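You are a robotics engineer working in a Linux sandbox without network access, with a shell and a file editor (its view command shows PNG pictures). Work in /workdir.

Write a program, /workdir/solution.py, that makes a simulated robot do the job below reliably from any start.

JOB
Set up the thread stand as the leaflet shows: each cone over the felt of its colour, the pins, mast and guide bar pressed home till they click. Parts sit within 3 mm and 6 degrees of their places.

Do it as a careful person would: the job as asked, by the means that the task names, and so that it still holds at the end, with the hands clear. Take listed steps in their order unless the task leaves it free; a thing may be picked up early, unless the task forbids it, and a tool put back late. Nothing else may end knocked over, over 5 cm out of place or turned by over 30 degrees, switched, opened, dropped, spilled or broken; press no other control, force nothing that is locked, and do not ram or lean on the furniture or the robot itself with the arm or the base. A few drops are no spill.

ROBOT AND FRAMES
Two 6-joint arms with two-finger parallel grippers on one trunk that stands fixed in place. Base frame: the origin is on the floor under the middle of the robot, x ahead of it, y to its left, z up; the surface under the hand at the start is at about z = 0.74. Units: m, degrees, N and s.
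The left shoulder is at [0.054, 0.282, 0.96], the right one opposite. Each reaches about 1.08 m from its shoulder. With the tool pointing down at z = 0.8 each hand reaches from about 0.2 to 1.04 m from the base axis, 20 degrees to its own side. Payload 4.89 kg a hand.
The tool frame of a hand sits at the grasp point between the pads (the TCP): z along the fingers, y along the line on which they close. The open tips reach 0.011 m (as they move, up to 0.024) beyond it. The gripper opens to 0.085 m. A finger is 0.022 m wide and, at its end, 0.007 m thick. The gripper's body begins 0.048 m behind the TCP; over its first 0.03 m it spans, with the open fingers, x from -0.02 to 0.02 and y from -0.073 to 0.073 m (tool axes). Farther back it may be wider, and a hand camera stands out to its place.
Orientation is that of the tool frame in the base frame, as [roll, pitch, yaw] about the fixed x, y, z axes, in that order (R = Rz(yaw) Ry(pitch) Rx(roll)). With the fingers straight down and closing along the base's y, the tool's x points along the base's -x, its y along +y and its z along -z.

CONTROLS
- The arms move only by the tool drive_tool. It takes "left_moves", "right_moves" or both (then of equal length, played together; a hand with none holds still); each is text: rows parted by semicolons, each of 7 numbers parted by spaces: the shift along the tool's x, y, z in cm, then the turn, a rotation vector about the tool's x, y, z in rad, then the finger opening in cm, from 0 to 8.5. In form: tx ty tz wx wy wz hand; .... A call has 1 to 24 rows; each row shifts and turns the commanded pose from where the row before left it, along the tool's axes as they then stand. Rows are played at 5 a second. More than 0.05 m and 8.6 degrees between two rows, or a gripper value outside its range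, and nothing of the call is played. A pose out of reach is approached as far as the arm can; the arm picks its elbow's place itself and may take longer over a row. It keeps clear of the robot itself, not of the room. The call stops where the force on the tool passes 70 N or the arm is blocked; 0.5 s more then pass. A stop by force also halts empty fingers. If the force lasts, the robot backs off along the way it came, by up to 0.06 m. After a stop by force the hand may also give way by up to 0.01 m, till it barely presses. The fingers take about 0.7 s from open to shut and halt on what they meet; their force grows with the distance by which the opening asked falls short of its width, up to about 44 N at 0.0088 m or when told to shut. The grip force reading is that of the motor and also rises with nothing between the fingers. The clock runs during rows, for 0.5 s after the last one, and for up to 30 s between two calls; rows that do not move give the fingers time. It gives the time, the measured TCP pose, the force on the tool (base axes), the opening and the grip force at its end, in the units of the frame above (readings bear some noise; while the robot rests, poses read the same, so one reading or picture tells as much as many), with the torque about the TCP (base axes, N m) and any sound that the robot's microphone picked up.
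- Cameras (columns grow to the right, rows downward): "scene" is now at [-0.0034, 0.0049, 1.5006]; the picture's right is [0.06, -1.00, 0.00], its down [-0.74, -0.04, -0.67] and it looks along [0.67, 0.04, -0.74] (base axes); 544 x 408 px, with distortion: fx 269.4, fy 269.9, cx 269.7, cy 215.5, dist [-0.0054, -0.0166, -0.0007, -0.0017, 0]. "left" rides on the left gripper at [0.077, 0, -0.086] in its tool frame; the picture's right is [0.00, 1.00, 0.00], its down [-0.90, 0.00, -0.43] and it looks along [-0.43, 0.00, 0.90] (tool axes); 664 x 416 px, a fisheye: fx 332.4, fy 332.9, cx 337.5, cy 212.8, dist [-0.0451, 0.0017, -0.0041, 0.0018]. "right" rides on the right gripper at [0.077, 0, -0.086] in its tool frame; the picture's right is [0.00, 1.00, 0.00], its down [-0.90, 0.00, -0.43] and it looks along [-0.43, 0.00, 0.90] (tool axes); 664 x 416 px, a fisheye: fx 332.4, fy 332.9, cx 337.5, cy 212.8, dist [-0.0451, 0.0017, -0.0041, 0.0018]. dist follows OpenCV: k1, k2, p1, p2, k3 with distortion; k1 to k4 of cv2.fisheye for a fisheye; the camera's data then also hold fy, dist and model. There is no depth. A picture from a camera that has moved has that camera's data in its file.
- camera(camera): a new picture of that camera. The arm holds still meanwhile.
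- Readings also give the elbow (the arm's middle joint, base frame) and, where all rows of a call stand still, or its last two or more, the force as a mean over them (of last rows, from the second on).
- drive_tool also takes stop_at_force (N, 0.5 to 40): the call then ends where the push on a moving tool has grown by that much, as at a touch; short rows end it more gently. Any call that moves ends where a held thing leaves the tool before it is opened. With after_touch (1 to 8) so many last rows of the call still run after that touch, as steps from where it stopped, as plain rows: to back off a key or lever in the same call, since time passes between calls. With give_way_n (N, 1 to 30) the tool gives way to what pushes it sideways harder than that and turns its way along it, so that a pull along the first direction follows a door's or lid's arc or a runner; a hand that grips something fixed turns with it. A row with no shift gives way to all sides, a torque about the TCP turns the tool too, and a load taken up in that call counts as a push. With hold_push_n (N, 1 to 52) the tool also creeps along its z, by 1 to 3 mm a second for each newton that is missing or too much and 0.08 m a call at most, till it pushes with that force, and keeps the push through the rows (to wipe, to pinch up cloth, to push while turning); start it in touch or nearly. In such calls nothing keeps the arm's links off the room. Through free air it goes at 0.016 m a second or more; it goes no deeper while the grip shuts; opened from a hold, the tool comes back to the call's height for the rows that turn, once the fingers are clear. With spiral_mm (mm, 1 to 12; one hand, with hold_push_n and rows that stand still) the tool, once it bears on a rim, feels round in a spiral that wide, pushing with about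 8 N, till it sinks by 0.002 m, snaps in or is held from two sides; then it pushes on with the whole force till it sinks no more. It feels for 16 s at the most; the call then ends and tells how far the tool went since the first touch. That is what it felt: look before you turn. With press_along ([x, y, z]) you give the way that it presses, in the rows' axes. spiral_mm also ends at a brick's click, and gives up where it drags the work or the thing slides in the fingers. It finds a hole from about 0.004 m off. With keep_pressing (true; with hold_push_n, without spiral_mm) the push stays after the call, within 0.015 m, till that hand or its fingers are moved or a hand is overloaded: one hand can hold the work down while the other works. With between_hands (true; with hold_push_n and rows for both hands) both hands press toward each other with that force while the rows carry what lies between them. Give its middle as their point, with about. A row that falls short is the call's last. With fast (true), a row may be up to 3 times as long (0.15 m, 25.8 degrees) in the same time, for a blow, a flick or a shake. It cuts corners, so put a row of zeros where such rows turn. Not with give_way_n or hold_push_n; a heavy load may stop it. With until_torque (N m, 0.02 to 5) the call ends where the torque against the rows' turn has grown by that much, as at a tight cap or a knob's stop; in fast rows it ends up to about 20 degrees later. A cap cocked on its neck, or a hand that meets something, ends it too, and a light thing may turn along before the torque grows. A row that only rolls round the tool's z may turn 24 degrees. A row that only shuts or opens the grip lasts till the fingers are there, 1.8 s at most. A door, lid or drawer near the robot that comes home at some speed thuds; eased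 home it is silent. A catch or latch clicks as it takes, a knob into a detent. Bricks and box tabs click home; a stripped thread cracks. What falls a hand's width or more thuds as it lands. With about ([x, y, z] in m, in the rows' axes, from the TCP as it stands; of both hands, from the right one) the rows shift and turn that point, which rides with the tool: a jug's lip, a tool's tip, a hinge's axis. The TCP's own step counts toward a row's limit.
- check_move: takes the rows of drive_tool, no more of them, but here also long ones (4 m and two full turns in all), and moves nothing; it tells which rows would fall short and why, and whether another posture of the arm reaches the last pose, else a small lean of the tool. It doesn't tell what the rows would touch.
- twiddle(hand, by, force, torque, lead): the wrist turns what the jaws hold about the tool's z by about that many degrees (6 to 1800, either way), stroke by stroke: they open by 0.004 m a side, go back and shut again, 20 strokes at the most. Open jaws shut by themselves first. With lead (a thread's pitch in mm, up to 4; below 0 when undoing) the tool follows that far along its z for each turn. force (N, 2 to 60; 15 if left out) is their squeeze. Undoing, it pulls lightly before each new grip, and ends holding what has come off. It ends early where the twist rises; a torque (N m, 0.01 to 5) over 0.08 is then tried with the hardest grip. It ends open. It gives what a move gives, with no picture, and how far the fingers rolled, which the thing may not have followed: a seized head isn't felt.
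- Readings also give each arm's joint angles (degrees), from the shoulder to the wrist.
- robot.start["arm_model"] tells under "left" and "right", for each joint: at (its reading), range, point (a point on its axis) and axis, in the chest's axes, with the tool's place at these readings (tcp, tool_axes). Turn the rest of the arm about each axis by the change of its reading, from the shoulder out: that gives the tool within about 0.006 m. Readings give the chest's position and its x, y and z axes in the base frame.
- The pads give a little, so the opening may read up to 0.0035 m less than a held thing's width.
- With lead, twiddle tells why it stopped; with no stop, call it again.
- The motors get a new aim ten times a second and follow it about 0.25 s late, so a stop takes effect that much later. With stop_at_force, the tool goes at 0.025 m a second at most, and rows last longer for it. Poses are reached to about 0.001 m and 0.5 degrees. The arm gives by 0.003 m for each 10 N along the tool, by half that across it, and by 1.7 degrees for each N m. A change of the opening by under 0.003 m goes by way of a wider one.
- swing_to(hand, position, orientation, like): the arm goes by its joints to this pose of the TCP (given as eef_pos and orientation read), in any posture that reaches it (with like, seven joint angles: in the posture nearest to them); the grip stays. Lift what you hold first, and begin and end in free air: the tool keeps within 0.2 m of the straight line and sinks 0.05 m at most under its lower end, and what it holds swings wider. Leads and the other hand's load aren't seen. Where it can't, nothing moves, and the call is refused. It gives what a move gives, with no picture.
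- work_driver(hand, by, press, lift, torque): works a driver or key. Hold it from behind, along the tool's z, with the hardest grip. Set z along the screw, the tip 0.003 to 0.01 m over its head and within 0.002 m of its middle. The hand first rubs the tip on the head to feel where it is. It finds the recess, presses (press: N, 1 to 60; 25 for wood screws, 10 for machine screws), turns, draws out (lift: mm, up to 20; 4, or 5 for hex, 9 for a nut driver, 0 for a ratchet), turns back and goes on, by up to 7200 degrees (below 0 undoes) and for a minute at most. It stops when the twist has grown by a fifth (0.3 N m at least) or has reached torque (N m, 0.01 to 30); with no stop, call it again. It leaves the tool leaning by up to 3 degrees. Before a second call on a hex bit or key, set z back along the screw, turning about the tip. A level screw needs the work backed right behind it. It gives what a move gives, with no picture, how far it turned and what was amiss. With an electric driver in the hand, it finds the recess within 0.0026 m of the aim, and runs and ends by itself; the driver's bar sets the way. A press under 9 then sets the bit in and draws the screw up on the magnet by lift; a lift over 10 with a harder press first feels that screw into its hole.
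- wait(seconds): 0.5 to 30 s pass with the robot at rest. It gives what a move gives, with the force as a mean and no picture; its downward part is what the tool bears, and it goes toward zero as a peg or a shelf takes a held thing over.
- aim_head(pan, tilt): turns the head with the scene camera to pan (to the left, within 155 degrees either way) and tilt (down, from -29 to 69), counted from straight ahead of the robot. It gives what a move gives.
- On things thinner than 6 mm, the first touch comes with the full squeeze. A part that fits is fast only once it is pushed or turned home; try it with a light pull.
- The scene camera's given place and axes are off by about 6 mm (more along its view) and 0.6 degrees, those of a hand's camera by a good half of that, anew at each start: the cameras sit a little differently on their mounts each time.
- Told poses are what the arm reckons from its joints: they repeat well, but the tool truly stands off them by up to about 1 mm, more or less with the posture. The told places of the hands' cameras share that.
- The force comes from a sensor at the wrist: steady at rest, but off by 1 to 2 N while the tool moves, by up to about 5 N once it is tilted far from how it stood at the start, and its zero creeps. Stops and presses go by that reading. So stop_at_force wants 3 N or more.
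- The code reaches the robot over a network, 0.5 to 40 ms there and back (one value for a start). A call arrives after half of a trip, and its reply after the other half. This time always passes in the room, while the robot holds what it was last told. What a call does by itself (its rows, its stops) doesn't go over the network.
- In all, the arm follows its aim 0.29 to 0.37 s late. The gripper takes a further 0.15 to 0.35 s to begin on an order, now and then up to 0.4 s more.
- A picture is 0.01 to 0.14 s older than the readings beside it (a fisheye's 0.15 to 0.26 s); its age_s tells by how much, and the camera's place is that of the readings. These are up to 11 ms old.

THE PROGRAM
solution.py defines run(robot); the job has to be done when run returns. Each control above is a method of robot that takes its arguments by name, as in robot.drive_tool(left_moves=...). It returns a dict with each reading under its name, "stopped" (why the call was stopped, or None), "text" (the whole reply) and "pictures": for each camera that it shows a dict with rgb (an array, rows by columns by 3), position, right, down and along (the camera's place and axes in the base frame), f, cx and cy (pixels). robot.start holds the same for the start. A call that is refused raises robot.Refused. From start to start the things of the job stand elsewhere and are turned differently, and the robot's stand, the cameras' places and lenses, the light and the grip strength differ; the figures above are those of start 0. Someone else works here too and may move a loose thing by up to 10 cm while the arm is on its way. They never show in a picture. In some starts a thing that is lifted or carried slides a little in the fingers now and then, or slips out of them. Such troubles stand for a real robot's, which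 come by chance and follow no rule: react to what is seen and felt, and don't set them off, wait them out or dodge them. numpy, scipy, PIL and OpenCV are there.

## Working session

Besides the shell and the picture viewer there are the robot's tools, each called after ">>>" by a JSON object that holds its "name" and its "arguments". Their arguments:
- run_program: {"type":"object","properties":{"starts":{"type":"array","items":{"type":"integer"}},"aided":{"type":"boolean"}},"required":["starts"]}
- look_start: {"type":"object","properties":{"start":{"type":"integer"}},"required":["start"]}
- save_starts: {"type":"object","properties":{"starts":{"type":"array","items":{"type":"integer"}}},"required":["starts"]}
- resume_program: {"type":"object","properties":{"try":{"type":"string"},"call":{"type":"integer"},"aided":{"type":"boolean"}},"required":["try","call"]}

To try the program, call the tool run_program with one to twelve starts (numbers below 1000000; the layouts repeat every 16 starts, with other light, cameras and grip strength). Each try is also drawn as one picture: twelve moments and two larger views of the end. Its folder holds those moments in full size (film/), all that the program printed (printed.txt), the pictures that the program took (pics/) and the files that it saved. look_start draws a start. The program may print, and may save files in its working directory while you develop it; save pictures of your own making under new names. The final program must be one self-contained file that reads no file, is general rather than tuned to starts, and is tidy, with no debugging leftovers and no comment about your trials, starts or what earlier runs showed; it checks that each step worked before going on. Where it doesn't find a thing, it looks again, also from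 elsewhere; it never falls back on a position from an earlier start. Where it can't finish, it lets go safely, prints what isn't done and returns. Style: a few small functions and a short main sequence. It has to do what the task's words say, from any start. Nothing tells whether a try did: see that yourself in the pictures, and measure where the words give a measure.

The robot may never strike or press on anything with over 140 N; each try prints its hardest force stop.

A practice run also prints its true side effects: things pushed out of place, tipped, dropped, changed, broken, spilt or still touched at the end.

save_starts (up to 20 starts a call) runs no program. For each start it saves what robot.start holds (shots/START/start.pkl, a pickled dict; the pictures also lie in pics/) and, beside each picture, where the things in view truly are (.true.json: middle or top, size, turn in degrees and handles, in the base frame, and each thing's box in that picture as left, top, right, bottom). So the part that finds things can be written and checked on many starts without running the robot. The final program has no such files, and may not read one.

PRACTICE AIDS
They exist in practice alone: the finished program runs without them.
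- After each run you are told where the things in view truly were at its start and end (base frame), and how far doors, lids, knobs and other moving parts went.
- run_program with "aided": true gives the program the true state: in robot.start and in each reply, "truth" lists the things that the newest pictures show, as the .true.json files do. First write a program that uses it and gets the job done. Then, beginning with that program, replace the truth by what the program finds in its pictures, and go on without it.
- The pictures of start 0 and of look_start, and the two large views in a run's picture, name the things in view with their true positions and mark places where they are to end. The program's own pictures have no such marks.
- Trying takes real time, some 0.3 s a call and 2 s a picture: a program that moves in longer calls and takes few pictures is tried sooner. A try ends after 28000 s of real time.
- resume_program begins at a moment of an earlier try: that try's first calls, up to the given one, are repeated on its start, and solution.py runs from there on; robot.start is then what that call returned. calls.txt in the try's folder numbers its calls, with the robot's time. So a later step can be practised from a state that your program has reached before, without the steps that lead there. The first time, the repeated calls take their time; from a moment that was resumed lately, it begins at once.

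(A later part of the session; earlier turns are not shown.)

```bash
cd /workdir && cat src/b_vision.py
```

```text
# ---------------------------------------------------------------- pictures

HUES = {"red": (0, 11), "orange": (24, 12), "wood": (29, 12), "yellow": (49, 13),
        "green": (125, 40), "blue": (226, 35)}
FAINT = 0.3    # a contrast that speaks neither for nor against a thing


def disc(radius):
    return cv2.getStructuringElement(cv2.MORPH_ELLIPSE, (2 * radius + 1,) * 2)


class View:
    """A picture, its camera's pose and the pixels that something known hides."""

    def __init__(self, picture, correction=np.eye(4)):
        self.lens = picture
        self.told = frame(picture["position"])
        axes = np.array([picture[name] for name in ("right", "down", "along")]).T
        self.told[:3, :3] = Rotation.from_matrix(axes).as_matrix()
        self.pose = self.told @ correction
        rgb = cv2.GaussianBlur(picture["rgb"].astype(np.float32), (0, 0), 0.6)
        plain = (rgb.max(2) > 50) & (rgb.min(2) > 0.55 * rgb.max(2))
        self.rgb = rgb / np.median(rgb[plain], axis=0)
        self.hidden = np.zeros(rgb.shape[:2], np.uint8)
        self.maps = {}

    def project(self, points):
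        q = (np.asarray(points, float) - self.pose[:3, 3]) @ self.pose[:3, :3]
        lens, k = self.lens, self.lens["dist"]
        if lens["model"] == "fisheye":
            radius = np.hypot(q[..., 0], q[..., 1]) + 1e-12
            angle = np.minimum(np.arctan2(radius, q[..., 2]), 1.6)
            scale = angle * np.polyval([*k[3::-1], 1], angle ** 2) / radius
            x, y = q[..., 0] * scale, q[..., 1] * scale
        else:
            a, b = q[..., 0] / q[..., 2], q[..., 1] / q[..., 2]
            r2 = np.minimum(a * a + b * b, 2.0)
            scale = np.polyval([k[4], k[1], k[0], 1], r2)
            x = a * scale + 2 * k[2] * a * b + k[3] * (r2 + 2 * a * a)
            y = b * scale + 2 * k[3] * a * b + k[2] * (r2 + 2 * b * b)
        return np.stack([lens["cx"] + lens["f"] * x, lens["cy"] + lens["fy"] * y], -1)

    def ground(self, pixel, height):
        """The point at that height which a pixel shows."""
        lens = self.lens
        matrix = np.array([[lens["f"], 0, lens["cx"]], [0, lens["fy"], lens["cy"]], [0, 0, 1]])
        model = cv2.fisheye if lens["model"] == "fisheye" else cv2
        flat = model.undistortPoints(np.array([[pixel]], float), matrix, np.array(lens["dist"]))
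        ray = self.pose[:3, :3] @ [*flat.ravel(), 1]
        return self.pose[:3, 3] + ray * (height - self.pose[2, 3]) / min(ray[2], -1e-3)

    def likeness(self, colour):
        """For each pixel, from 0 to 1, how much it is of that colour."""
        if colour not in self.maps:
            hue, saturation, value = cv2.split(cv2.cvtColor(self.rgb, cv2.COLOR_RGB2HSV))
            chroma = saturation * value
            if colour == "black":
                like = ramp(np.log(value + chroma + 0.02), 0.3, -1.5)
            elif colour == "white":
                like = ramp(value - chroma, 0.5, 1.5)
            elif colour == "steel":
                like = ramp(saturation, 0.55, 0.15)
            elif colour == "shiny":
                level = np.sqrt(self.rgb.mean(2))
                detail = np.abs(level - cv2.GaussianBlur(level, (0, 0), 1.2))
                like = ramp(detail / (np.median(detail) + 0.002), 2.5, 7).astype(np.float32)
                like = cv2.erode(cv2.dilate(like, disc(4)), disc(5))
            else:
                middle, width = HUES[colour]
                off = np.abs((hue - middle + 180) % 360 - 180)
                like = (ramp(off, width * 1.3, width * 0.7) * ramp(saturation, 0.15, 0.45)
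                        * ramp(chroma, 0.04, 0.12))
            self.maps[colour] = like.astype(np.float32)
        return self.maps[colour]

    def facing(self, pose, layers):
        """The layers put at a pose, in the order in which they cover each other from here."""
        if tilt_of(pose) > 45:
            layers = [("shiny" if colour in (None, "steel") else colour, shape)
                      for colour, shape in layers]
        eye = apply(inv(pose), self.pose[:3, 3])[2]
        over = [layer for layer in layers if layer[1][0][0, 2] > eye]
        under = [layer for layer in layers if layer[1][0][0, 2] <= eye]
        return placed(pose, over[::-1] + under)

    def paint(self, layers):
        """A picture of the layers' numbers (from 1), and each piece's outline."""
        labels = np.zeros_like(self.hidden)
        outlines = []
        for number, (colour, shape) in enumerate(layers, 1):
            for piece, pixels in zip(shape, np.split(self.project(np.vstack(shape)),
                                                     np.cumsum([len(p) for p in shape[:-1]]))):
                order = cv2.convexHull(pixels.astype(np.float32), returnPoints=False).ravel()
                cv2.fillConvexPoly(labels, np.int32(pixels[order] * 16), number, shift=4)
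                if colour and len(order) > 2:
                    outlines.append((number, piece[order], pixels[order]))
        return labels, outlines

    def hide(self, layers):
        self.hidden |= cv2.dilate(np.uint8(self.paint(layers)[0] > 0), np.ones((5, 5), np.uint8))

    def sample(self, image, pixels, outside=0, how=cv2.INTER_LINEAR):
        pixels = np.float32(pixels).reshape(len(pixels), -1, 2)
        return cv2.remap(image, pixels[..., 0], pixels[..., 1], how, borderValue=outside)


def contour(view, layers):
    """Points on the visible borders of the layers: number, place, pixel, outward normal."""
    labels, outlines = view.paint(layers)
    rows = []
    for number, points, pixels in outlines:
        points, pixels = np.vstack([points, points[:1]]), np.vstack([pixels, pixels[:1]])
        sides = np.diff(pixels, axis=0)
        run = np.r_[0, np.cumsum(np.linalg.norm(sides, axis=1) + 1e-9)]
        at = np.arange(0.7, run[-1], 2.0)
        side = sides[np.searchsorted(run, at) - 1]
        normals = side[:, ::-1] * [1, -1] / np.linalg.norm(side, axis=1)[:, None]
        rows.append(np.c_[np.full(len(at), number),
                          np.array([np.interp(at, run, c) for c in points.T]).T, normals])
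    rows = np.vstack(rows)
    numbers, points, normals = rows[:, 0].astype(int), rows[:, 1:4], rows[:, 4:]
    pixels = view.project(points)
    probes = pixels[:, None] + normals[:, None] * np.array([-1.5, 2.0])[:, None]
    inner, outer = view.sample(labels, probes, 0, cv2.INTER_NEAREST).T
    clear = ~view.sample(view.hidden, probes, 1, cv2.INTER_NEAREST).any(1)
    keep = (inner <= numbers) & (outer < numbers) & clear
    return numbers[keep], points[keep], pixels[keep], normals[keep]


def find_edges(view, layers, reach):
    """For each border point the nearest colour edge: point, its pixel, normal, weight."""
    numbers, points, pixels, normals = contour(view, layers)
    if not len(points):
        return points, pixels, normals, np.zeros(0)
    steps = np.arange(-reach - 2, reach + 2.1, 0.5)
    probes = pixels[:, None] + normals[:, None] * steps[:, None]
    like = np.zeros(probes.shape[:2])
    for number in np.unique(numbers):
        rows = numbers == number
        like[rows] = view.sample(view.likeness(layers[number - 1][0]), probes[rows])
    rgb = view.sample(view.rgb, probes)
    change = np.linalg.norm(rgb[:, 6:-2] - rgb[:, 2:-6], axis=2)
    drop = np.maximum(like[:, :-8] - like[:, 8:], 0)
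    steps = steps[4:-4]
    peaks = (change[:, 1:-1] >= change[:, :-2]) & (change[:, 1:-1] > change[:, 2:])
    merit = peaks * (drop * np.sqrt(change) * np.exp(-0.5 * (steps / reach) ** 2))[:, 1:-1]
    best, rows = merit.argmax(1) + 1, np.arange(len(points))
    before, top, after = (change[rows, best + i] for i in (-1, 0, 1))
    offset = steps[best] + np.clip(0.25 * (after - before) / (2 * top - before - after + 1e-9), -1, 1)
    return points, pixels + normals * offset[:, None], normals, ramp(merit.max(1), 0.015, 0.08)


def edge_misses(view, pose, points, edges, normals):
    """How far (pixels) the points, moved by a pose, lie from their edges."""
    return ((view.project(apply(pose, points)) - edges) * normals).sum(1)


def refine(views, layers, pose, freedom, reaches=(8, 5, 3, 3), pivot=None):
    """Fit a pose to the pictures' edges. Gives it with the share of its border that is found.

    freedom: how far the pose may be off along (mm) and about (degrees) the pivot's axes.
    """
    pivot = frame(pose[:3, 3]) if pivot is None else pivot
    scale = np.array(freedom) * np.repeat([0.001, np.pi / 180], 3)
    found = np.zeros(6)

    def move(amounts):
        return pivot @ frame(*(amounts * scale).reshape(2, 3)) @ inv(pivot)

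    for reach in reaches:
        sights = [find_edges(view, view.facing(move(found) @ pose, layers), reach) for view in views]
        weights, back = np.concatenate([sight[3] for sight in sights]), inv(move(found))
        if weights.sum() < 8:
            return pose, 0.0

        def misses(amounts):
            return np.concatenate([edge_misses(view, move(amounts) @ back, *sight[:3])
                                   for view, sight in zip(views, sights)])

        for _ in range(4):
            miss = misses(found)
            slopes = np.array([(misses(found + step) - miss) * 1e3 for step in np.eye(6) * 1e-3])
            trust = slopes * weights / (1 + (miss / (reach / 5)) ** 2) / 2
            found -= np.linalg.solve(trust @ slopes.T + np.eye(6), trust @ miss + found)
    return move(found) @ pose, np.mean(weights * (np.abs(misses(found)) < 1.3))


def best_fit(views, layers, poses, *details):
    """Refine each of the poses, the likeliest first, till one fits well; gives the best."""
    best = None, -1.0
    for pose in poses:
        best = max(best, refine(views, layers, pose, *details), key=lambda fit: fit[1])
        if best[1] > 0.8:
            break
    return best


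def contrast(view, layers, pose, offsets):
    """How much the layers' colours stand out in the picture at each of the offsets (pixels)."""
    layers = view.facing(pose, layers)
    labels = view.paint(layers)[0]
    x, y, width, height = cv2.boundingRect(labels)
    offsets = np.int32(np.clip(np.round(offsets), -200, 200))
    leeway, rim = np.abs(offsets).max(), int(np.clip(0.2 * min(width, height), 2, 6))
    labels = np.pad(labels[y:y + height, x:x + width], rim)
    size = (width + 2 * (rim + leeway), height + 2 * (rim + leeway))
    window = np.float32([[1, 0, rim + leeway - x], [0, 1, rim + leeway - y]])
    clear = cv2.warpAffine(np.float32(view.hidden == 0), window, size)
    score, area = np.zeros((2 * leeway + 1,) * 2), 0
    for colour in dict.fromkeys(colour for colour, _ in layers if colour):
        inside = np.isin(labels, [n for n, layer in enumerate(layers, 1) if layer[0] == colour])
        if inside.sum() < 6:
            continue
        round_it = cv2.dilate(np.uint8(inside), np.ones((2 * rim + 1,) * 2, np.uint8)) > inside
        like = cv2.warpAffine(view.likeness(colour), window, size) * clear
        seen, rest = ([cv2.matchTemplate(image, np.float32(mask), cv2.TM_CCORR) / mask.sum()
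                       for image in (like, clear)] for mask in (inside, round_it))
        stands_out = seen[0] / np.maximum(seen[1], 0.7) - rest[0] / np.maximum(rest[1], 0.3)
        score += np.sqrt(inside.sum()) * (stands_out - FAINT)
        area += inside.sum()
    score = score / np.sqrt(area) + FAINT if area else score
    return score[offsets[:, 1] + leeway, offsets[:, 0] + leeway]


def match(views, layers, pose, anchor, reach, rises=(0,)):
    """Slide a pose about over the table; gives the best contrast and the pose there."""
    point = apply(pose, anchor)
    pixel = np.linalg.norm(point - views[0].pose[:3, 3]) / views[0].lens["f"]
    steps = np.linspace(-reach, reach, 2 * min(int(reach / pixel) + 1, 35) + 1)
    moves = np.stack(np.meshgrid(steps, steps, rises), -1).reshape(-1, 3)
    score = np.mean([contrast(view, layers, pose, view.project(point + moves) - view.project(point))
                     for view in views], axis=0)
    return score.max(), shifted(pose, moves[score.argmax()])


def search(view, layers, rests, allowed, colour):
    """Where the picture may show a thing in one of its resting poses: (score, pose), best first."""
    corners = np.vstack([p for name, shape in layers if name == colour or colour == "shiny"
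                         for p in shape])
    anchor, sizes = (corners.min(0) + corners.max(0)) / 2, np.sort(np.ptp(corners, axis=0))
    mask = np.uint8((view.likeness(colour) > 0.6) & (view.hidden == 0))
    if colour == "shiny":
        mask[::120], mask[:, ::120] = 0, 0
    _, _, boxes, middles = cv2.connectedComponentsWithStats(mask)
    finds = []
    for box, middle in zip(boxes[1:], middles[1:]):
        spot = view.ground(middle, apply(rests[0], anchor)[2])
        pixel = np.linalg.norm(spot - view.pose[:3, 3]) / view.lens["f"]
        if box[4] < max(0.1 * sizes[1] * sizes[2] / pixel ** 2, 8) or not allowed(spot, 0.05):
            continue
        tries = []
        for rest in rests:
            point = apply(rest, anchor)
            pose = shifted(rest, view.ground(middle, point[2]) - point)
            tries.append(match([view], layers, pose, anchor, (0.6 * max(box[2:4]) + 4) * pixel))
        pose = max(tries, key=lambda find: find[0])[1]
        finds.append(match([view], layers, pose, anchor, 4 * pixel))
    best = []
    for score, pose in sorted(finds, key=lambda find: -find[0]):
        fresh = all(apart(pose, other) > 0.03 for _, other in best)
        if score > FAINT and fresh and allowed(pose[:3, 3], 0):
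            best.append((score, pose))
    return best


def recognise(views, kind, poses):
    """Which of the poses, moved a little, shows a part best in the pictures: (merit, pose)."""
    layers, middle = LOOKS[kind], MIDDLES[kind]
    guesses = [match(views, layers, pose, middle, 0.035, (0, 0.009, 0.018)) for pose in poses]
    fits = [(0.0, poses[0])]
    for _, pose in sorted(guesses, key=lambda guess: -guess[0])[:8]:
        pose = match(views, layers, pose, middle, 0.004, (-0.004, 0, 0.004))[1]
        pose, share = refine(views, layers, pose, (3, 3, 3, 6, 6, 6), (10, 6, 4, 3, 3),
                             frame(apply(pose, middle)))
        if apply(pose, CORNERS[kind])[:, 2].min() > TABLE - 0.005:
            fits.append((share / 2 + match(views, layers, pose, middle, 0)[0], pose))
            log("   guess", round(_, 2), f"tilt {tilt_of(pose):.0f}", apply(pose, middle).round(4), pose[:3, 2].round(2), f"share {share:.2f} merit {fits[-1][0]:.2f}")  #D
    return max(fits, key=lambda fit: fit[0])
```

```bash
cd /workdir && cat src/c_arm.py
```

```text
# ---------------------------------------------------------------- arms

FINGERS_DOWN = turn("y", 180)
OVER_LOOSE_PARTS = TABLE + 0.08


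def row(start, end, opening):
    step = inv(start) @ end
    return " ".join(f"{v:.5f}" for v in [*step[:3, 3] * 100, *rotvec_of(step), opening * 100])


def between(start, end, step):
    """Evenly spaced poses after start, up to end."""
    twist = rotvec_of(inv(start) @ end)
    count = int(max(apart(start, end) / step, np.linalg.norm(twist) / 0.14)) + 1
    return [shifted(start @ frame(rotvec=twist * part), (end - start)[:3, 3] * part)
            for part in np.arange(1, count + 1) / count]


def box_distance(points, boxes):
    """The least distance of points from (middle, half size) boxes; below 0 inside."""
    over = np.abs(points[:, None] - boxes[:, 0]) - boxes[:, 1]
    distance = np.linalg.norm(np.maximum(over, 0), axis=2) + np.minimum(over.max(2), 0)
    return distance.min(initial=1.0)


class Arm:
    """One arm with its gripper, its camera and the part that it holds."""

    def __init__(self, robot, name):
        self.robot, self.name = robot, name
        self.side = 1 if name == "left" else -1
        self.axis = np.array([0.06, 0.42 * self.side, 0.96])
        self.rest = frame((0.36, 0.42 * self.side, 1.05)) @ FINGERS_DOWN
        self.correction = np.eye(4)
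        self.opening = 0.085
        self.part = self.grip = None
        self.heard = ""
        self.note(robot.start)
        self.aim = self.pose

    def note(self, reply):
        angles = Rotation.from_euler("xyz", reply[self.name + "_orientation"], degrees=True)
        self.pose = frame(reply[self.name + "_eef_pos"], angles.as_rotvec())
        self.gap = reply[self.name + "_finger_gap"]
        self.force = np.array(reply[self.name + "_force"])
        self.heard += str(reply.get("heard", ""))

    def bearing(self, point):
        """The direction (degrees) in which the arm points with its wrist at that point."""
        x, y = point[:2] - self.axis[:2]
        aside = np.arcsin(min(0.134 / np.hypot(x, y), 1))
        return np.degrees(np.arctan2(y, x) + self.side * aside)

    def posture(self, tool):
        """For a pose of the tool: the reach to spare, the wrist's roll, points in the links."""
        wrist = apply(tool, (0, 0, -0.242))
        out, across = turn("z", self.bearing(wrist))[:3, :2].T
        link = np.cross(tool[:3, 2], across)
        square = np.linalg.norm(link)
        link /= square
        root = wrist - 0.1 * link
        span = np.hypot((root - self.axis) @ out, root[2] - self.axis[2])
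        roll = np.degrees(np.arctan2(link @ tool[:3, 1], -link @ tool[:3, 0]))
        spare = min(0.811 - span, span - 0.2, square - 0.4, (166 - abs(roll)) / 500,
                    self.side * tool[1, 3] + 0.3)
        knuckle = root + self.side * 0.127 * across
        return spare, roll, np.array([apply(tool, (0, 0, -0.18)), wrist, root, knuckle])

    def clearance(self, tool, opening, cloud):
        """How far the hand and the wrist stay from the points, the table and the room's sides."""
        boxes = hand_boxes(opening)
        links, bottoms = self.posture(tool)[2], box_bottoms(tool, boxes)
        near = cloud[(cloud[:, 2] > bottoms.min() - 0.03)
                     & (np.linalg.norm(cloud - tool[:3, 3], axis=1) < 0.4)]
        return min(box_distance(apply(inv(tool), near), boxes), bottoms[:3].min() - TABLE,
                   np.linalg.norm(near[:, None] - links, axis=2).min(initial=1.0) - 0.065,
                   links[:, 2].min() - 0.065 - TABLE, 0.64 - np.abs(links[:3, 1]).max())

    def load_clearance(self, tool, cloud):
        """How far a held part stays from the points."""
        if not self.part:
            return 1.0
        box = np.array([[MIDDLES[self.part.kind], np.ptp(CORNERS[self.part.kind], axis=0) / 2]])
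        return box_distance(apply(inv(tool @ self.grip), cloud), box)

    def drive(self, poses, step=0.04, still=0, **options):
        """Go through the poses in straight lines; gives why the move stopped, or None."""
        path = [self.aim]
        for pose in poses:
            path += between(path[-1], pose, step)
        path += path[-1:] * still
        rows = [row(a, b, self.opening) for a, b in zip(path, path[1:])]
        for first in range(0, len(rows), 24):
            moves = {self.name + "_moves": ";".join(rows[first:first + 24])}
            try:
                reply = self.robot.drive_tool(**moves, **options)
            except self.robot.Refused as refusal:
                raise Trouble(f"a move was refused: {refusal}") from refusal
            self.note(reply)
            log_drive(self, reply, options)  #D
            if reply["stopped"]:
                break
        short = (path[-1] - self.pose)[:3, 3]
        arrived = not reply["stopped"] and np.linalg.norm(short) < 0.0015
        self.aim = shifted(self.pose, short * 0.7 * arrived)
        self.check_hold()
        return reply["stopped"]

    def check_hold(self):
        if self.part and self.gap < 0.003:
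            raise Trouble(f"the {self.forget().kind} slipped out of the fingers")

    def forget(self):
        """Note that the held part is no longer in the hand; gives that part."""
        part, self.part = self.part, None
        part.last = apply(self.pose @ self.grip, MIDDLES[part.kind])
        return part

    def move(self, poses, step=0.04):
        """A move through free air, which nothing should stop."""
        stopped = self.drive(poses, step)
        if stopped:
            raise Trouble(stopped)

    def set_fingers(self, opening):
        self.opening = opening
        self.drive([], still=1)

    def angles(self, tool):
        """The tool's lean (a level rotation vector) and its heading within the wrist's range."""
        axis = np.cross(-UP, tool[:3, 2])
        lean = axis * np.arccos(np.clip(-tool[2, 2], -1, 1)) / (np.linalg.norm(axis) + 1e-12)
        heading = yaw_of(frame(rotvec=-lean) @ tool @ FINGERS_DOWN)
        ahead = self.bearing(apply(tool, (0, 0, -0.242))) - self.posture(tool)[1]
        return np.array([*lean, ahead + (heading - ahead + 180) % 360 - 180])

    def route(self, goal, height, inward):
        """Poses up to a height, over (drawn in toward the shoulder) and down to the goal."""
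        def above(pose):
            out = turn("z", self.bearing(pose[:3, 3]))[:3, 0]
            return shifted(pose, UP * max(height - pose[2, 3], 0) - out * inward)
        start, end = above(self.pose), above(goal)
        first, last = self.angles(start), self.angles(end)
        swing = np.linalg.norm((last - first) * [1, 1, 1, np.pi / 180])
        count = int(max(apart(start, end) / 0.04, swing / 0.13)) + 1
        over = []
        for part in np.arange(1, count + 1) / count:
            *lean, heading = first + (last - first) * part
            place = (start + (end - start) * part)[:3, 3]
            over.append(frame(place, lean) @ turn("z", heading) @ FINGERS_DOWN)
        return between(self.pose, start, 0.03) + over + between(end, goal, 0.03)

    def overhang(self, tool):
        """How far the hand or the held part hangs under the TCP."""
        bottom = box_bottoms(tool, hand_boxes(self.gap)).min()
        if self.part:
            bottom = min(bottom, apply(tool @ self.grip, CORNERS[self.part.kind])[:, 2].min())
        return tool[2, 3] - bottom

    def travel(self, goal, cloud):
        """Go to a pose by the shortest route that keeps well clear of everything."""
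        def cost(route, limit):
            total = sum(apart(a, b) for a, b in zip([self.pose] + route, route))
            for pose in route:
                total += 200 * max(-self.posture(pose)[0], 0)
            for pose in route:
                if total > limit:
                    break
                gap = min(self.clearance(pose, max(self.opening, self.gap), cloud),
                          self.load_clearance(pose, cloud))
                total += 2000 * max(0.025 - gap, 0) ** 2
            return total

        best, least = None, np.inf
        lowest = max(self.pose[2, 3], goal[2, 3])
        if apart(self.pose, goal) > 0.04:
            lowest = max(lowest, OVER_LOOSE_PARTS + max(map(self.overhang, (self.pose, goal))))
        for inward in (0, 0.04, 0.1):
            for height in np.arange(lowest, max(lowest + 0.01, 1.13), 0.025):
                route = self.route(goal, height, inward)
                total = cost(route, least)
                if total < least:
                    best, least = route, total
        log("travel", self.name, goal[:3, 3].round(3), f"cost {least:.2f} top {max(p[2, 3] for p in best):.3f}")  #D
        self.move(best, 0.045)
        if apart(self.pose, goal) > 0.01:
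            raise Trouble(f"the {self.name} hand did not get to its place")

    def look(self):
        """A picture from the hand, with the gripper marked as hidden."""
        self.note(self.robot.wait(seconds=0.5))
        self.check_hold()
        reply = self.robot.camera(camera=self.name)
        view = View(reply["pictures"][self.name], self.correction)
        boxes = hand_boxes(self.gap)
        fingers = [piece + middle for middle, half in boxes[[0, 3, 4, 5, 6, 7, 8]]
                   for piece in brick(*half[:2] * 2000, -half[2] * 1000, half[2] * 1000)]
        view.hide(placed(self.pose, [(None, fingers)]))
        log_view(self, reply, view)  #D
        return view
```

```bash
cd /workdir && cat src/d_world.py
```

```text
# ---------------------------------------------------------------- the table and what is on it

LOOSE = ["bar"] + [colour + " cone" for colour in FELTS] + ["cap"] * 3 + ["holder"] * 3
TILTS = {"base": (0,), "block": (0,), "pin": (94, 106, 82), "mast": (90,), "holder": (0, 112, 180),
         "cone": (0, 94, 180), "cap": (0, 123, 180), "bar": (0, 90, 180)}
LOOKOUTS = [np.array([x, y, TABLE]) for x in (0.45, 0.75) for y in (-0.38, 0, 0.38)]


@dataclass(eq=False)
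class Thing:
    """A thing; its place is given on its carrier (base or block), if it has one."""
    kind: str
    place: np.ndarray = None
    carrier: "Thing" = None
    last: np.ndarray = None    # where it was lost
    home: bool = False

    @property
    def pose(self):
        return self.carrier.pose @ self.place if self.carrier else self.place

    @property
    def known(self):
        return self.place is not None and (not self.carrier or self.carrier.known)

    def layers(self):
        return placed(self.pose, LOOKS[self.kind])

    def lose(self):
        self.last, self.place, self.carrier = apply(self.pose, MIDDLES[self.kind]), None, None


def resting(kind, tilts=None):
    """The poses in which a thing may rest on the table, at the origin."""
    sizes, poses = np.ptp(CORNERS[kind], axis=0), []
    for tilt in tilts or TILTS[family(kind)]:
        if tilt % 180 == 0 and sizes[0] == sizes[1]:
            yaws = [0]
        else:
            yaws = range(0, 360, 5 if sizes.max() > 0.1 else 20)
        poses += [turn("z", yaw) @ turn("x", tilt) @ turn("z", spin)
                  for yaw in yaws for spin in ((0, 90) if kind == "mast" else (0,))]
    return [raised(pose, TABLE - apply(pose, CORNERS[kind])[:, 2].min()) for pose in poses]


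class World:
    """The robot and what it knows of the things."""

    def __init__(self, robot):
        self.robot = robot
        self.arms = [Arm(robot, "left"), Arm(robot, "right")]
        self.head_correction = np.eye(4)
        self.leaflet, self.base, self.block = Thing("leaflet"), Thing("base"), Thing("block")
        self.parts = [Thing(kind) for kind in LOOSE]
        self.parts += [Thing("pin", frame((0, y / 1000, 0.012)), self.block) for y in BLOCK_HOLES]
        self.parts += [Thing("mast", frame((0, BLOCK_SLOT / 1000, 0.012)), self.block)]

    def things(self, but=()):
        return [thing for thing in [self.leaflet, self.base, self.block] + self.parts
                if thing.known and thing not in but and thing.carrier not in but]

    def cloud(self, but=()):
        return np.vstack([apply(thing.pose, CORNERS[thing.kind]) for thing in self.things(but)])

    def carried(self, carrier):
        """The layers of a thing with all that is on it, in its own frame."""
        layers = list(LOOKS[carrier.kind])
        for part in self.parts:
            if part.carrier is carrier:
                layers += placed(part.place, LOOKS[part.kind])
        return layers

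    def busy_arm(self):
        return next((arm for arm in self.arms if arm.part), None)

    def arm_for(self, point):
        """The hand that looks at a point: the one that holds a part, or else the nearer one."""
        return self.busy_arm() or self.arms[int(point[1] < 0)]

    def go(self, arm, goal):
        """Move one hand, with the other one out of its way."""
        self.park(but=arm)
        arm.travel(goal, self.cloud())

    def park(self, but=None):
        for arm in self.arms:
            if arm is not but and apart(arm.pose, arm.rest) > 0.02:
                arm.travel(arm.rest, self.cloud())

    def overview(self):
        reply = self.robot.camera(camera="scene")
        view = View(reply["pictures"]["scene"], self.head_correction)
        log_view(None, reply, view)  #D
        return view

    def look_over(self, arm, point, heading, lowest):
        """A picture from the lowest clear pose over a point, drawn in till it is in reach."""
        cloud, bearing = self.cloud(), arm.bearing(point)
        for inward in np.arange(0, 0.4, 0.02):
            for height in np.arange(lowest, 1.1, 0.02):
                tool = (frame((*point[:2], height)) @ turn("z", bearing) @ frame((-inward, 0, 0))
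                        @ turn("z", heading) @ FINGERS_DOWN)
                gap = min(arm.clearance(tool, arm.opening, cloud), arm.load_clearance(tool, cloud))
                if arm.posture(tool)[0] > 0 and gap > 0.03:
                    self.go(arm, tool)
                    return arm.look()
        raise Trouble("there is no clear place to look from")

    def spot(self, view, thing, tilts=None):
        """Where a picture may show a thing, as (score, pose), best first; others are left out."""
        def allowed(point, margin):
            reach = min(np.linalg.norm(point[:2] - arm.axis[:2]) for arm in self.arms)
            if point[0] < 0.36 - margin or abs(point[1]) > 0.6 + margin or reach > 1.05 + margin:
                return False
            foot = view.project([*point[:2], TABLE])
            return margin > 0 or cv2.pointPolygonTest(sheet, tuple(foot), False) < 0

        corners = view.project(apply(self.leaflet.pose, CORNERS["leaflet"]))
        sheet = cv2.convexHull(np.float32(corners))
        hidden, colour = view.hidden.copy(), main_colour(thing.kind)
        for other in self.things(but=[thing, self.leaflet]):
            view.hide([layer for layer in other.layers()
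                       if layer[0] == colour or layer[0] and other is not self.base])
        finds = search(view, self.carried(thing), resting(thing.kind, tilts), allowed, colour)
        view.hidden = hidden
        return [(score, pose) for score, pose in finds if score > 0.3]


def main_colour(kind):
    """The colour by which a thing is picked out."""
    colours = [colour for colour, _ in LOOKS[kind] if colour]
    return colours[1] if kind == "base" or family(kind) == "cone" else colours[0]


def find_leaflet(view):
    layers, slope = LOOKS["leaflet"], turn("y", LEAFLET_LEAN - 90)
    finds = [match(view, layers, frame((x, y, TABLE)) @ turn("z", yaw) @ slope, (0, 0, 0), 22)
             for x in (0.93, 1.05) for y in (-0.15, 0, 0.15) for yaw in range(-16, 17, 4)]
    pose = max(finds, key=lambda find: find[0])[1]
    return refine([view], layers, pose, (20, 20, 0.1, 0.05, 0.05, 5))[0]


def survey(world, view):
    """Place all the things that a picture of the whole table shows."""
    loose = [world.base, world.block] + [part for part in world.parts if not part.carrier]
    for thing in loose:
        thing.place = None
    world.leaflet.place = find_leaflet(view)
    for thing in loose:
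        score, thing.place = (world.spot(view, thing, tilts=(0,)) + [(0, None)])[0]
        log_thing("survey", thing, score)  #D


def measure_carrier(world, view, thing, anywhere=False):
    """Fit the base or the block in a hand's picture; gives its pose there, or None."""
    marks = LOOKS[thing.kind]
    marks = marks + [(None, shape) for _, shape in world.carried(thing)[len(marks):]]
    pose, share = refine([view], marks, thing.pose, (4, 4, 0.7, 0.05, 0.05, 3), (4, 3, 3))
    if share < 0.7 and anywhere:
        starts = [thing.pose] + [start for _, start in world.spot(view, thing)[:1]]
        pose, share = best_fit([view], marks, starts, (8, 8, 2, 0.05, 0.05, 4), (14, 8, 4, 3, 3))
    if share >= 0.6:
        thing.place = raised(pose, TABLE - pose[2, 3])
    log_thing("carrier", thing, share, pose)  #D
    return pose if share >= 0.6 else None


def inspect_carrier(world, thing, pose):
    """Measure the base or the block from high over a pose; True if it is found."""
    thing.place = pose
    for _ in range(3):
        point = thing.pose[:3, 3]
        arm = world.arm_for(point)
        crosswise = yaw_of(thing.pose) + 90 * (thing is world.base) - arm.bearing(point)
        view = world.look_over(arm, point, (crosswise + 90) % 180 - 90, 0.98)
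        if measure_carrier(world, view, thing, anywhere=True) is None:
            break
        if np.linalg.norm(thing.pose[:3, 3] - point) < 0.03:
            return True
    thing.lose()
    return False


def study(world, part, point):
    """Look at a point from two sides; True if the part stands or lies there."""
    arm = world.arm_for(point)
    arm.opening = 0.085
    views = [world.look_over(arm, point, heading, 0.9) for heading in (-70, 70)]
    for view in views:
        for twin in world.things():
            if twin.kind == part.kind:
                view.hide(twin.layers())
    pose, share, contrast = recognise(views, LOOKS[part.kind], resting(part.kind),
                                      MIDDLES[part.kind], point)
    log_thing(f"study {contrast:.2f} tilt {tilt_of(pose):.0f}", part, share, pose)  #D
    if share > 0.55 and contrast > 0.25:
        part.place = pose
    return part.known


def lookouts(world, near):
    """Pictures of the table: from the head, then from the hands all over it."""
    world.park()
    yield world.overview()
    for point in sorted(LOOKOUTS, key=lambda point: np.linalg.norm(point - near)):
        yield world.look_over(world.arm_for(point), point, 0, 1.0)


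def find(world, thing):
    """Look for a thing whose place isn't known: where it was lost, then everywhere."""
    is_part, lost = thing in world.parts, thing.last is not None
    if is_part and lost and study(world, thing, thing.last):
        return
    for view in lookouts(world, thing.last if lost else LOOKOUTS[1]):
        for score, pose in world.spot(view, thing)[:2]:
            log_thing(f"spotted tilt {tilt_of(pose):.0f}", thing, score, pose)  #D
            if (study(world, thing, apply(pose, MIDDLES[thing.kind])) if is_part
                    else inspect_carrier(world, thing, pose)):
                return
    raise Trouble(f"the {thing.kind} is nowhere to be seen")


def locate(world, carrier):
    """Measure the base or the block afresh, wherever it has got to."""
    if not (carrier.known and inspect_carrier(world, carrier, carrier.pose)):
        find(world, carrier)


def calibrate(world, arm):
    """Find how the hand's camera sits on its mount, from the base seen at several wrist turns."""
    layers, sights = LOOKS["base"], []
    for heading, lowest in ((0, 0.97), (-80, 0.87), (0, 0.87), (80, 0.87)):
        view = world.look_over(arm, world.base.pose[:3, 3], heading, lowest)
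        if measure_carrier(world, view, world.base, anywhere=True) is None:
            raise Trouble("the base is not where it was")
        pose = refine([view], layers, world.base.pose, (4, 4, 4, 1, 1, 2), (4, 3, 3))[0]
        points, *edges = find_edges(view, placed(pose, layers), 3)
        sights.append((view, apply(inv(pose), points), *edges))

    def unpack(amounts):
        mount = frame(amounts[:3] * 0.003, amounts[3:6] * 0.006)
        x, y, yaw = amounts[6:] * 0.05
        return mount, world.base.pose @ frame((x, y, 0), (0, 0, yaw))

    def misses(amounts):
        mount, base = unpack(amounts)
        rows = [amounts]
        for view, *edges, weights in sights:
            view.pose = view.told @ mount
            rows.append(edge_misses(view, base, *edges) * weights)
        return np.concatenate(rows)

    fit = least_squares(misses, np.zeros(9), loss="soft_l1", f_scale=0.5)
    log("calibration", arm.name, (fit.x[:3] * 3).round(2), np.degrees(fit.x[3:6] * 0.006).round(2), np.percentile(np.abs(fit.fun), [50, 80, 95]).round(2))  #D
    if np.percentile(np.abs(fit.fun), 80) > 1.0:
        raise Trouble("the base moved between the pictures")
    arm.correction, world.base.place = unpack(fit.x)


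def correct_head(world, view):
    """Set the head camera's pose right by the base, whose place the hands have measured."""
    layers = LOOKS["base"]
    score, pose = match(view, layers, world.base.pose, (0, 0, 0), 12)
    seen = refine([view], layers, pose, (5, 5, 0.1, 0.05, 0.05, 1), (3, 2, 2))[0]
    rays = [p[:3, 3] - view.pose[:3, 3] for p in (seen, world.base.pose)]
    twist = np.cross(*[ray / np.linalg.norm(ray) for ray in rays])
    if score > 0.4 and np.linalg.norm(twist) < 0.04:
        world.head_correction = world.head_correction @ frame(rotvec=twist @ view.pose[:3, :3])
        view.pose = view.told @ world.head_correction


def prepare(world):
    """Clear the view, find the things and calibrate the three cameras."""
    world.robot.aim_head(pan=0, tilt=46)
    for arm in world.arms:
        if apart(arm.pose, arm.rest) > 0.02:
            arm.move([raised(arm.pose, max(1.05 - arm.pose[2, 3], 0)), arm.rest])
    survey(world, world.overview())
    for carrier in (world.base, world.block):
        if not carrier.known:
            find(world, carrier)
    for arm in world.arms:
        calibrate(world, arm)
    world.park()
    view = world.overview()
    correct_head(world, view)
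    survey(world, view)
    locate(world, world.block)
    for thing in [world.base] + world.parts:
        if not thing.known:
            find(world, thing)
    return True
```

```bash
cd /workdir && cat src/e_work.py
```

```text
# ---------------------------------------------------------------- choosing grasps

@dataclass
class Way:
    """How a kind of part is handled (metres)."""
    seat: float      # height of its underside over the table when it is home
    stroke: float    # from first meeting its socket or pin to home
    tips: float      # height of the fingertips on it when it stands
    width: float     # its width between the pads there
    waist: float     # where on its axis it is taken when it has fallen over
    girth: float     # its width there
    turns: int       # in how many turns about its axis it looks the same
    clicks: bool = False
    slides: float = 0    # the last stretch it goes by itself, where the pin would meet the palm


WAYS = {"pin": Way(0.0065, 0.012, 0.066, 0.008, 0.066, 0.008, 24, clicks=True),
        "holder": Way(0.021, 0.0905, 0.007, 0.025, 0.0015, 0.048, 24, slides=0.017),
        "cone": Way(0.024, 0.0875, 0.032, 0.045, 0.033, 0.046, 24),
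        "cap": Way(0.092, 0.0195, 0.0045, 0.017, 0.0015, 0.032, 24),
        "mast": Way(0.0065, 0.012, 0.105, 0.012, 0.105, 0.012, 2, clicks=True),
        "bar": Way(0.156, 0.0115, 0.003, 0.018, 0.008, 0.017, 2, clicks=True)}
NO_WAY = 100


def way_of(kind):
    return WAYS[family(kind)]


def spins(count):
    return np.arange(count) * 360 / count


@dataclass
class Grasp:
    """A way to take a part: the tool's pose in the part's frame, and what speaks against it."""
    arm: Arm
    hold: np.ndarray
    width: float
    opening: float
    cost: float = 0


def strain(arm, tool, rise, opening, cloud):
    """How awkward it is for a hand to be at a pose and to rise from it."""
    poses = [tool, raised(tool, rise)]
    spare = min(arm.posture(pose)[0] for pose in poses)
    if spare < 0:
        return NO_WAY
    gap = min(arm.clearance(pose, opening, cloud) for pose in poses)
    return (abs(arm.posture(tool)[1]) / 120 + 2 * ramp(spare, 0.015, 0)
            + 8 * ramp(gap, 0.025, 0) ** 2 + NO_WAY * (gap < 0.003))


def workable(world, part, holds, width, opening):
    """The grasps that either hand can make of these (hold, cost) pairs, the easiest first."""
    cloud = world.cloud(but=[part])
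    grasps = [Grasp(arm, hold, width, opening,
                    cost + strain(arm, part.pose @ hold, 0.06, opening, cloud))
              for hold, cost in holds for arm in world.arms]
    return sorted((grasp for grasp in grasps if grasp.cost < NO_WAY), key=lambda grasp: grasp.cost)


def standing_grasps(world, part, lean):
    """Grasps from above, leaning about the line on which the fingers close."""
    way, slant = way_of(part.kind), np.radians(lean)
    aside = min(0.012 * np.sin(slant), 0.006)
    height = way.tips + 0.005 * np.cos(slant) + (0.011 - aside) * np.sin(slant)
    hold = (frame((0, 0, height)) @ turn("y", -lean) @ FINGERS_DOWN
            @ frame((-aside, 0, 0.005 - fingertip(way.width))))
    holds = [(turn("z", spin) @ hold, lean / 5)
             for spin in spins(4 if part.kind == "mast" else way.turns)]
    grasps = workable(world, part, holds, way.width, way.width + 0.026)
    easiest = {grasp.arm: grasp for grasp in reversed(grasps)}
    return grasps if way.turns == 2 else list(easiest.values())


def hinges(part):
    """Headings of the level axes about which a part can be turned upright."""
    axis = part.pose[:3, 2]
    if abs(axis[2]) < 0.9:
        return [np.degrees(np.arctan2(axis[0], -axis[1]))]
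    return yaw_of(part.pose) + spins(min(way_of(part.kind).turns, 6))


def lying_grasps(world, part, hinge):
    """Grasps of a part however it lies, leaning about a hinge, with the fingers over the table."""
    way, bar = way_of(part.kind), part.kind == "bar"
    opening = way.girth + (0.013 if bar else 0.026)
    waist, holds = apply(part.pose, (0, 0, way.waist)), []
    floor = max(TABLE, apply(part.pose, CORNERS[part.kind])[:, 2].min()) + 0.002
    for lean in range(-24, 25, 8) if bar else range(-40, 61, 10):
        for spin in (0, 180) if bar else (90, 270):
            tool = (frame(waist) @ turn("z", hinge) @ turn("x", lean) @ turn("z", spin)
                    @ FINGERS_DOWN @ frame((0, 0, 0.005 - fingertip(way.girth))))
            bottom = min(box_bottoms(tool, hand_boxes(gap)[3:]).min() for gap in (way.girth, opening))
            holds.append((inv(part.pose) @ raised(tool, max(floor - bottom, 0)), abs(lean) / 30))
    return workable(world, part, holds, way.girth, opening)


def best_placing(world, arm, part, seat, grip):
    """The easiest turn of the part on its seat: (strain, the seat turned so)."""
    way, options = way_of(part.kind), []
    under = [other for other in world.parts if other.carrier is world.base
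             and np.linalg.norm((other.place - seat)[:2, 3]) < 0.01]
    cloud = world.cloud(but=[part] + under)
    for spin in spins(way.turns):
        goal = seat @ turn("z", spin)
        tool = world.base.pose @ goal @ inv(grip)
        along_row = abs(tool[:3, 1] @ world.base.pose[:3, 1])
        options.append((strain(arm, tool, way.stroke + 0.025, way.width + 0.026, cloud) + along_row,
                        goal))
    return min(options, key=lambda option: option[0])


def plan(world, part, seat):
    """The best grasp with which to take a part straight to its seat, or None."""
    if tilt_of(part.pose) < 15:
        batches = (standing_grasps(world, part, lean) for lean in (0, 8, 16, 24, 30, 36))
    elif part.kind in ("pin", "mast"):
        batches = [lying_grasps(world, part, hinges(part)[0])]
    else:
        return None
    best, least = None, NO_WAY
    for grasps in batches:
        for grasp in grasps:
            if grasp.cost < least:
                cost = grasp.cost + best_placing(world, grasp.arm, part, seat, inv(grasp.hold))[0]
                best, least = min((best, least), (grasp, cost), key=lambda option: option[1])
        if least < 3:
            break
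    if best: log(f"plan {part.kind}: {best.arm.name} cost {least:.1f} lean {180 - tilt_of(best.hold):.0f} roll {best.arm.posture(part.pose @ best.hold)[1]:.0f}")  #D
    return best


def best_spot(world, part, grasp, attitude):
    """A free place to put a part down, tilted as given: (strain, the tool's pose there)."""
    arm, cloud = grasp.arm, world.cloud(but=[part])
    others = cKDTree(cloud[:, :2])
    spots = np.array([(x, y * arm.side) for x in np.arange(0.46, 0.8, 0.04)
                      for y in np.arange(-0.1, 0.47, 0.04)])
    room = np.minimum(others.query(spots)[0], 0.16) - 0.1 * np.abs(spots[:, 0] - 0.6)
    tool = attitude @ grasp.hold
    corners = apply(attitude, CORNERS[part.kind])
    bottom = min(corners[:, 2].min(), box_bottoms(tool, hand_boxes(grasp.opening)[3:]).min(),
                 box_bottoms(tool, hand_boxes(grasp.width)[3:]).min())
    middle = apply(attitude, MIDDLES[part.kind])
    options = []
    for spot in spots[np.argsort(-room)[:9:3]]:
        for yaw in spins(12):
            move = frame((*spot, TABLE + 0.002)) @ turn("z", yaw) @ frame((*-middle[:2], -bottom))
            cost = strain(arm, move @ tool, 0.06, grasp.opening, cloud)
            if cost < NO_WAY:
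                gap = others.query(apply(move, corners)[:, :2])[0].min()
                top_away = (move @ attitude)[0, 2]
                options.append((cost + 1 + top_away + 8 * ramp(gap, 0.06, 0) ** 2, move @ tool))
    return min(options, key=lambda option: option[0], default=(NO_WAY, None))


def plan_turnover(world, part):
    """How to put a part down as nearly upright as can be: (grasp, the tool's pose then)."""
    tilt = tilt_of(part.pose)
    rests = [rest for rest in TILTS[family(part.kind)] if rest or part.kind not in ("pin", "mast")]
    choices = [(hinge, lying_grasps(world, part, hinge)) for hinge in hinges(part)]
    for rest in rests:
        options = []
        for extra in (0, 10, 20, 30):
            for hinge, grasps in choices:
                attitude = turn("x", min(rest + extra - tilt, 0)) @ turn("z", -hinge) @ part.pose
                for grasp in grasps:
                    if (attitude @ grasp.hold)[2, 2] < -0.45:
                        cost, tool = best_spot(world, part, grasp, attitude)
                        options.append((grasp.cost + cost + extra / 5, grasp, tool))
        cost, grasp, tool = min(options, key=lambda option: option[0], default=(NO_WAY, None, None))
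        if cost < NO_WAY:
            log(f"turnover {part.kind}: {grasp.arm.name} cost {cost:.1f} tilt {tilt:.0f}->{tilt_of(tool @ inv(grasp.hold)):.0f} leans {180 - tilt_of(part.pose @ grasp.hold):.0f} {180 - tilt_of(tool):.0f} rolls {grasp.arm.posture(part.pose @ grasp.hold)[1]:.0f} {grasp.arm.posture(tool)[1]:.0f}", tool[:3, 3])  #D
            return grasp, tool
    part.lose()
    raise Trouble(f"no hand can get at the {part.kind}")


# ---------------------------------------------------------------- taking and putting down

def measure_part(world, view, part):
    """Update the place of a part from a close picture; False if it isn't there."""
    layers, pose = LOOKS[part.kind], part.pose
    if not part.carrier:
        pose = match(view, layers, pose, MIDDLES[part.kind], 40)[1]
    spin = 4 if part.kind == "bar" or tilt_of(pose) > 15 else 0.05
    pose, share = refine([view], layers, pose, (3, 3, 0.3, 0.05, 0.05, spin),
                         (5, 3, 3) if part.carrier else (10, 6, 3, 3))
    log_thing("measured", part, share, pose)  #D
    if share > 0.6:
        part.place = inv(part.carrier.pose) @ pose if part.carrier else pose
    return share > 0.6


def approach(world, part, grasp, rise):
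    """Bring the open hand over a part and look at it; True if it is where it was expected."""
    arm, expected, carrier = grasp.arm, part.pose, part.carrier
    arm.opening = grasp.opening
    world.go(arm, raised(expected @ grasp.hold, rise))
    if measure_part(world, arm.look(), part):
        return apart(part.pose, expected) < 0.012
    if carrier:
        locate(world, carrier)
    if apart(part.pose, expected) < 0.002:
        part.lose()
    return False


def take(world, part, grasp):
    """Take a part and lift it clear; False if it has moved in the meantime."""
    arm = grasp.arm
    top = apply(part.pose, CORNERS[part.kind])[:, 2].max()
    rise = top + 0.025 - box_bottoms(part.pose @ grasp.hold, hand_boxes(grasp.opening)).min()
    if not approach(world, part, grasp, rise):
        return False
    tool = part.pose @ grasp.hold
    arm.move([raised(tool, rise - 0.02)], 0.015)
    blocked = arm.drive([tool], 0.008, stop_at_force=6)
    if not blocked:
        arm.set_fingers(0)
    arm.grip = inv(arm.pose) @ part.pose
    log_grip("shut", arm, part)  #D
    part.lose()
    if blocked or abs(arm.gap - grasp.width) > 0.007:
        arm.set_fingers(grasp.opening)
        arm.drive([raised(arm.pose, rise)])
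        raise Trouble(f"the fingers did not get the {part.kind}")
    arm.part = part
    arm.move([raised(arm.pose, 0.016)], 0.006)
    arm.move([raised(arm.pose, 0.02)], 0.02)
    return True


def put_down(world, arm, tool, opening):
    """Lower the held part to the table, let it go and draw the hand back."""
    world.go(arm, raised(tool, 0.03))
    arm.drive([tool], 0.008, stop_at_force=5)
    arm.forget()
    arm.set_fingers(opening)
    back = arm.pose @ frame((0, 0, -0.04))
    arm.move([back, raised(back, 0.06)], 0.015)


def let_go(world, arm):
    """Put the held part down on a free place."""
    grasp = Grasp(arm, inv(arm.grip), arm.gap, min(arm.gap + 0.026, 0.085))
    attitude = turn("x", 90) if arm.part.kind in ("pin", "mast") else np.eye(4)
    for share in (1, 0.6, 0.3, 0):
        tool = best_spot(world, arm.part, grasp, frame(rotvec=rotvec_of(attitude) * share))[1]
        if tool is not None:
            return put_down(world, arm, tool, grasp.opening)
    raise Trouble(f"there is no room for the {arm.part.kind}")


def fetch(world, kind, seat):
    """Do the next thing toward having a part of that kind in a hand; gives that hand, or None."""
    part = min((part for part in world.parts if part.kind == kind and not part.home),
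               key=lambda part: part.known)
    if not part.known:
        find(world, part.carrier or part)
    if not way_of(kind).clicks and tilt_of(part.pose) < 6:
        if apart(part.pose, world.base.pose @ seat) < 0.004:
            part.place, part.carrier, part.home = seat, world.base, True
            return None
    grasp = plan(world, part, seat)
    if grasp:
        return grasp.arm if take(world, part, grasp) else None
    grasp, tool = plan_turnover(world, part)
    if take(world, part, grasp):
        put_down(world, grasp.arm, tool, grasp.opening)
    return None


# ---------------------------------------------------------------- fitting

POKES = [(radius * np.cos(angle), radius * np.sin(angle))
         for radius, count in ((0, 1), (0.0014, 6), (0, 1), (0.0028, 12))
         for angle in np.radians(spins(count))]


def measure_grip(arm, view):
    """Update how the held part sits in the fingers; False if it can't be made out."""
    layers, held = LOOKS[arm.part.kind], arm.pose @ arm.grip
    pivot = arm.pose @ frame((0, 0, 0.012))
    pose, share = refine([view], layers, held, (1.5, 0.7, 0.5, 0.1, 0.4, 0.3), (6, 3, 3), pivot)
    log_grip(f"in hand {share:.2f}", arm, arm.part, pose)  #D
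    if share < 0.78 or apart(pose, held) > 0.003:
        slid = [raised(pivot @ turn("y", swing) @ inv(pivot) @ held, -slide)
                for swing in (0, -8, 8) for slide in np.arange(0, 0.025, 0.004)]
        fits = [refine([view], layers, start, (1.2, 0.7, 2, 0.3, 3, 0.3), (6, 3, 3), pivot)
                for start in slid]
        pose, share = max([(pose, share + 0.02)] + fits, key=lambda fit: fit[1])
        log_grip(f"  again {share:.2f}", arm, arm.part, pose)  #D
    if share > 0.45:
        arm.grip = inv(arm.pose) @ pose
    view.hide(placed(pose, layers))
    return share > 0.45


def align(world, arm, seat):
    """Bring the held part over its seat, by a picture of both; gives the seat's pose, or None."""
    part = arm.part
    if not world.base.known:
        find(world, world.base)
    cost, spun = best_placing(world, arm, part, seat, arm.grip)
    if cost >= NO_WAY:
        return let_go(world, arm)
    world.go(arm, raised(world.base.pose @ spun @ inv(arm.grip), way_of(part.kind).stroke + 0.022))
    view = arm.look()
    if not measure_grip(arm, view) and part.kind not in ("pin", "mast"):
        return let_go(world, arm)
    base = measure_carrier(world, view, world.base)
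    if base is None:
        return locate(world, world.base)
    off = np.linalg.norm((arm.pose @ arm.grip - base @ spun)[:2, 3])
    return base @ spun if off < 0.008 else None


def lower(arm, goal, least):
    """Lower the held part till it meets something; gives how far it then is above the goal."""
    left = (arm.pose @ arm.grip - goal)[2, 3]
    arm.drive([raised(arm.aim, least - left)], 0.005, stop_at_force=4)
    log_grip("lowered", arm, arm.part, goal=goal)  #D
    return (arm.pose @ arm.grip - goal)[2, 3]


def insert(arm, goal):
    """Lower the part onto its seat, feeling for the hole if need be, and press it till it clicks."""
    kind = arm.part.kind
    way = way_of(kind)
    rim, arm.heard = way.stroke, ""
    for poke in POKES:
        over_it = shifted(goal @ inv(arm.grip), (*poke, rim + 0.006))
        arm.move([raised(arm.aim, max((over_it - arm.aim)[2, 3], 0)), over_it], 0.015)
        left = lower(arm, goal, way.slides or -0.008)
        if left < rim - (0.003 if way.clicks else 0.008) or "snap" in arm.heard:
            break
        rim = max(rim, left)
    else:
        raise Trouble(f"the {kind} does not go in")
    if way.clicks and left > -0.006:
        for force in (25, 35, 35):
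            if "snap" not in arm.heard:
                arm.drive([], still=8, hold_push_n=force, press_along=list(-arm.pose[2, :3]))
                log_grip("pressed", arm, arm.part, goal=goal)  #D
    if way.clicks and "snap" not in arm.heard:
        arm.drive([raised(arm.pose, way.stroke + 0.01)], 0.008)
        raise Trouble(f"the {kind} did not click")


def release(world, arm, seat):
    """Let go of a fitted part, rise clear of it and see that it sits on its seat."""
    way = way_of(arm.part.kind)
    part = arm.forget()
    arm.set_fingers(way.width + 0.026)
    part.place, part.carrier = seat, world.base
    top = apply(part.pose, CORNERS[part.kind])[:, 2].max()
    top = max(top, part.pose[2, 3] + way.stroke)
    arm.move([raised(arm.pose, top + 0.025 + arm.overhang(arm.pose) - arm.pose[2, 3])], 0.02)
    view = arm.look()
    measure_carrier(world, view, world.base)
    pose, share = refine([view], LOOKS[part.kind], part.pose, (2, 2, 1, 0.05, 0.05, 2), (5, 3, 3))
    log_thing("seated", part, share, pose)  #D
    part.home = way.clicks or share > 0.5 and abs((pose - part.pose)[2, 3]) < 0.003
    if not part.home:
        part.lose()


def fit(world, kind, seat):
    """Go on with one step of the leaflet from wherever it stands; True once it is done."""
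    arm = world.busy_arm() or fetch(world, kind, seat)
    goal = align(world, arm, seat) if arm else None
    if goal is not None:
        insert(arm, goal)
        release(world, arm, seat)
    return any(part.home and part.place is seat for part in world.parts)


# ---------------------------------------------------------------- the job

def steps():
    """The leaflet's steps: (kind of part, its seat on the base)."""
    in_a_row = [(kind.format(colour), at) for kind in ("pin", "holder", "{} cone", "cap")
                for colour, at in FELTS.items()]
    return [(kind, frame((x / 1000, y / 1000, way_of(kind).seat)))
            for kind, (x, y) in in_a_row + [("mast", SLOT), ("bar", SLOT)]]


def finish(world):
    """Put down what is still held and take the hands away."""
    if world.busy_arm():
        let_go(world, world.busy_arm())
    world.park()
    return True


def persist(tries, action, *details):
    """Repeat an action till it tells that it is done; False if it never does."""
    for _ in range(tries):
        try:
            if action(*details):
                return True
        except Trouble as trouble:
            print(trouble)
            log("TROUBLE", trouble)  #D
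    return False


def run(robot):
    robot = Logged(robot)  #D
    world, to_do = World(robot), steps()
    if persist(3, prepare, world):
        if DBG.get("experiment"): return DBG["experiment"](world)  #D
        while to_do and persist(14, fit, world, *to_do[0]):
            to_do.pop(0)
    persist(3, finish, world)
    log_all(world.overview())  #D
    print("not done: " + ", ".join(kind for kind, _ in to_do) if to_do else "the stand is set up")
```

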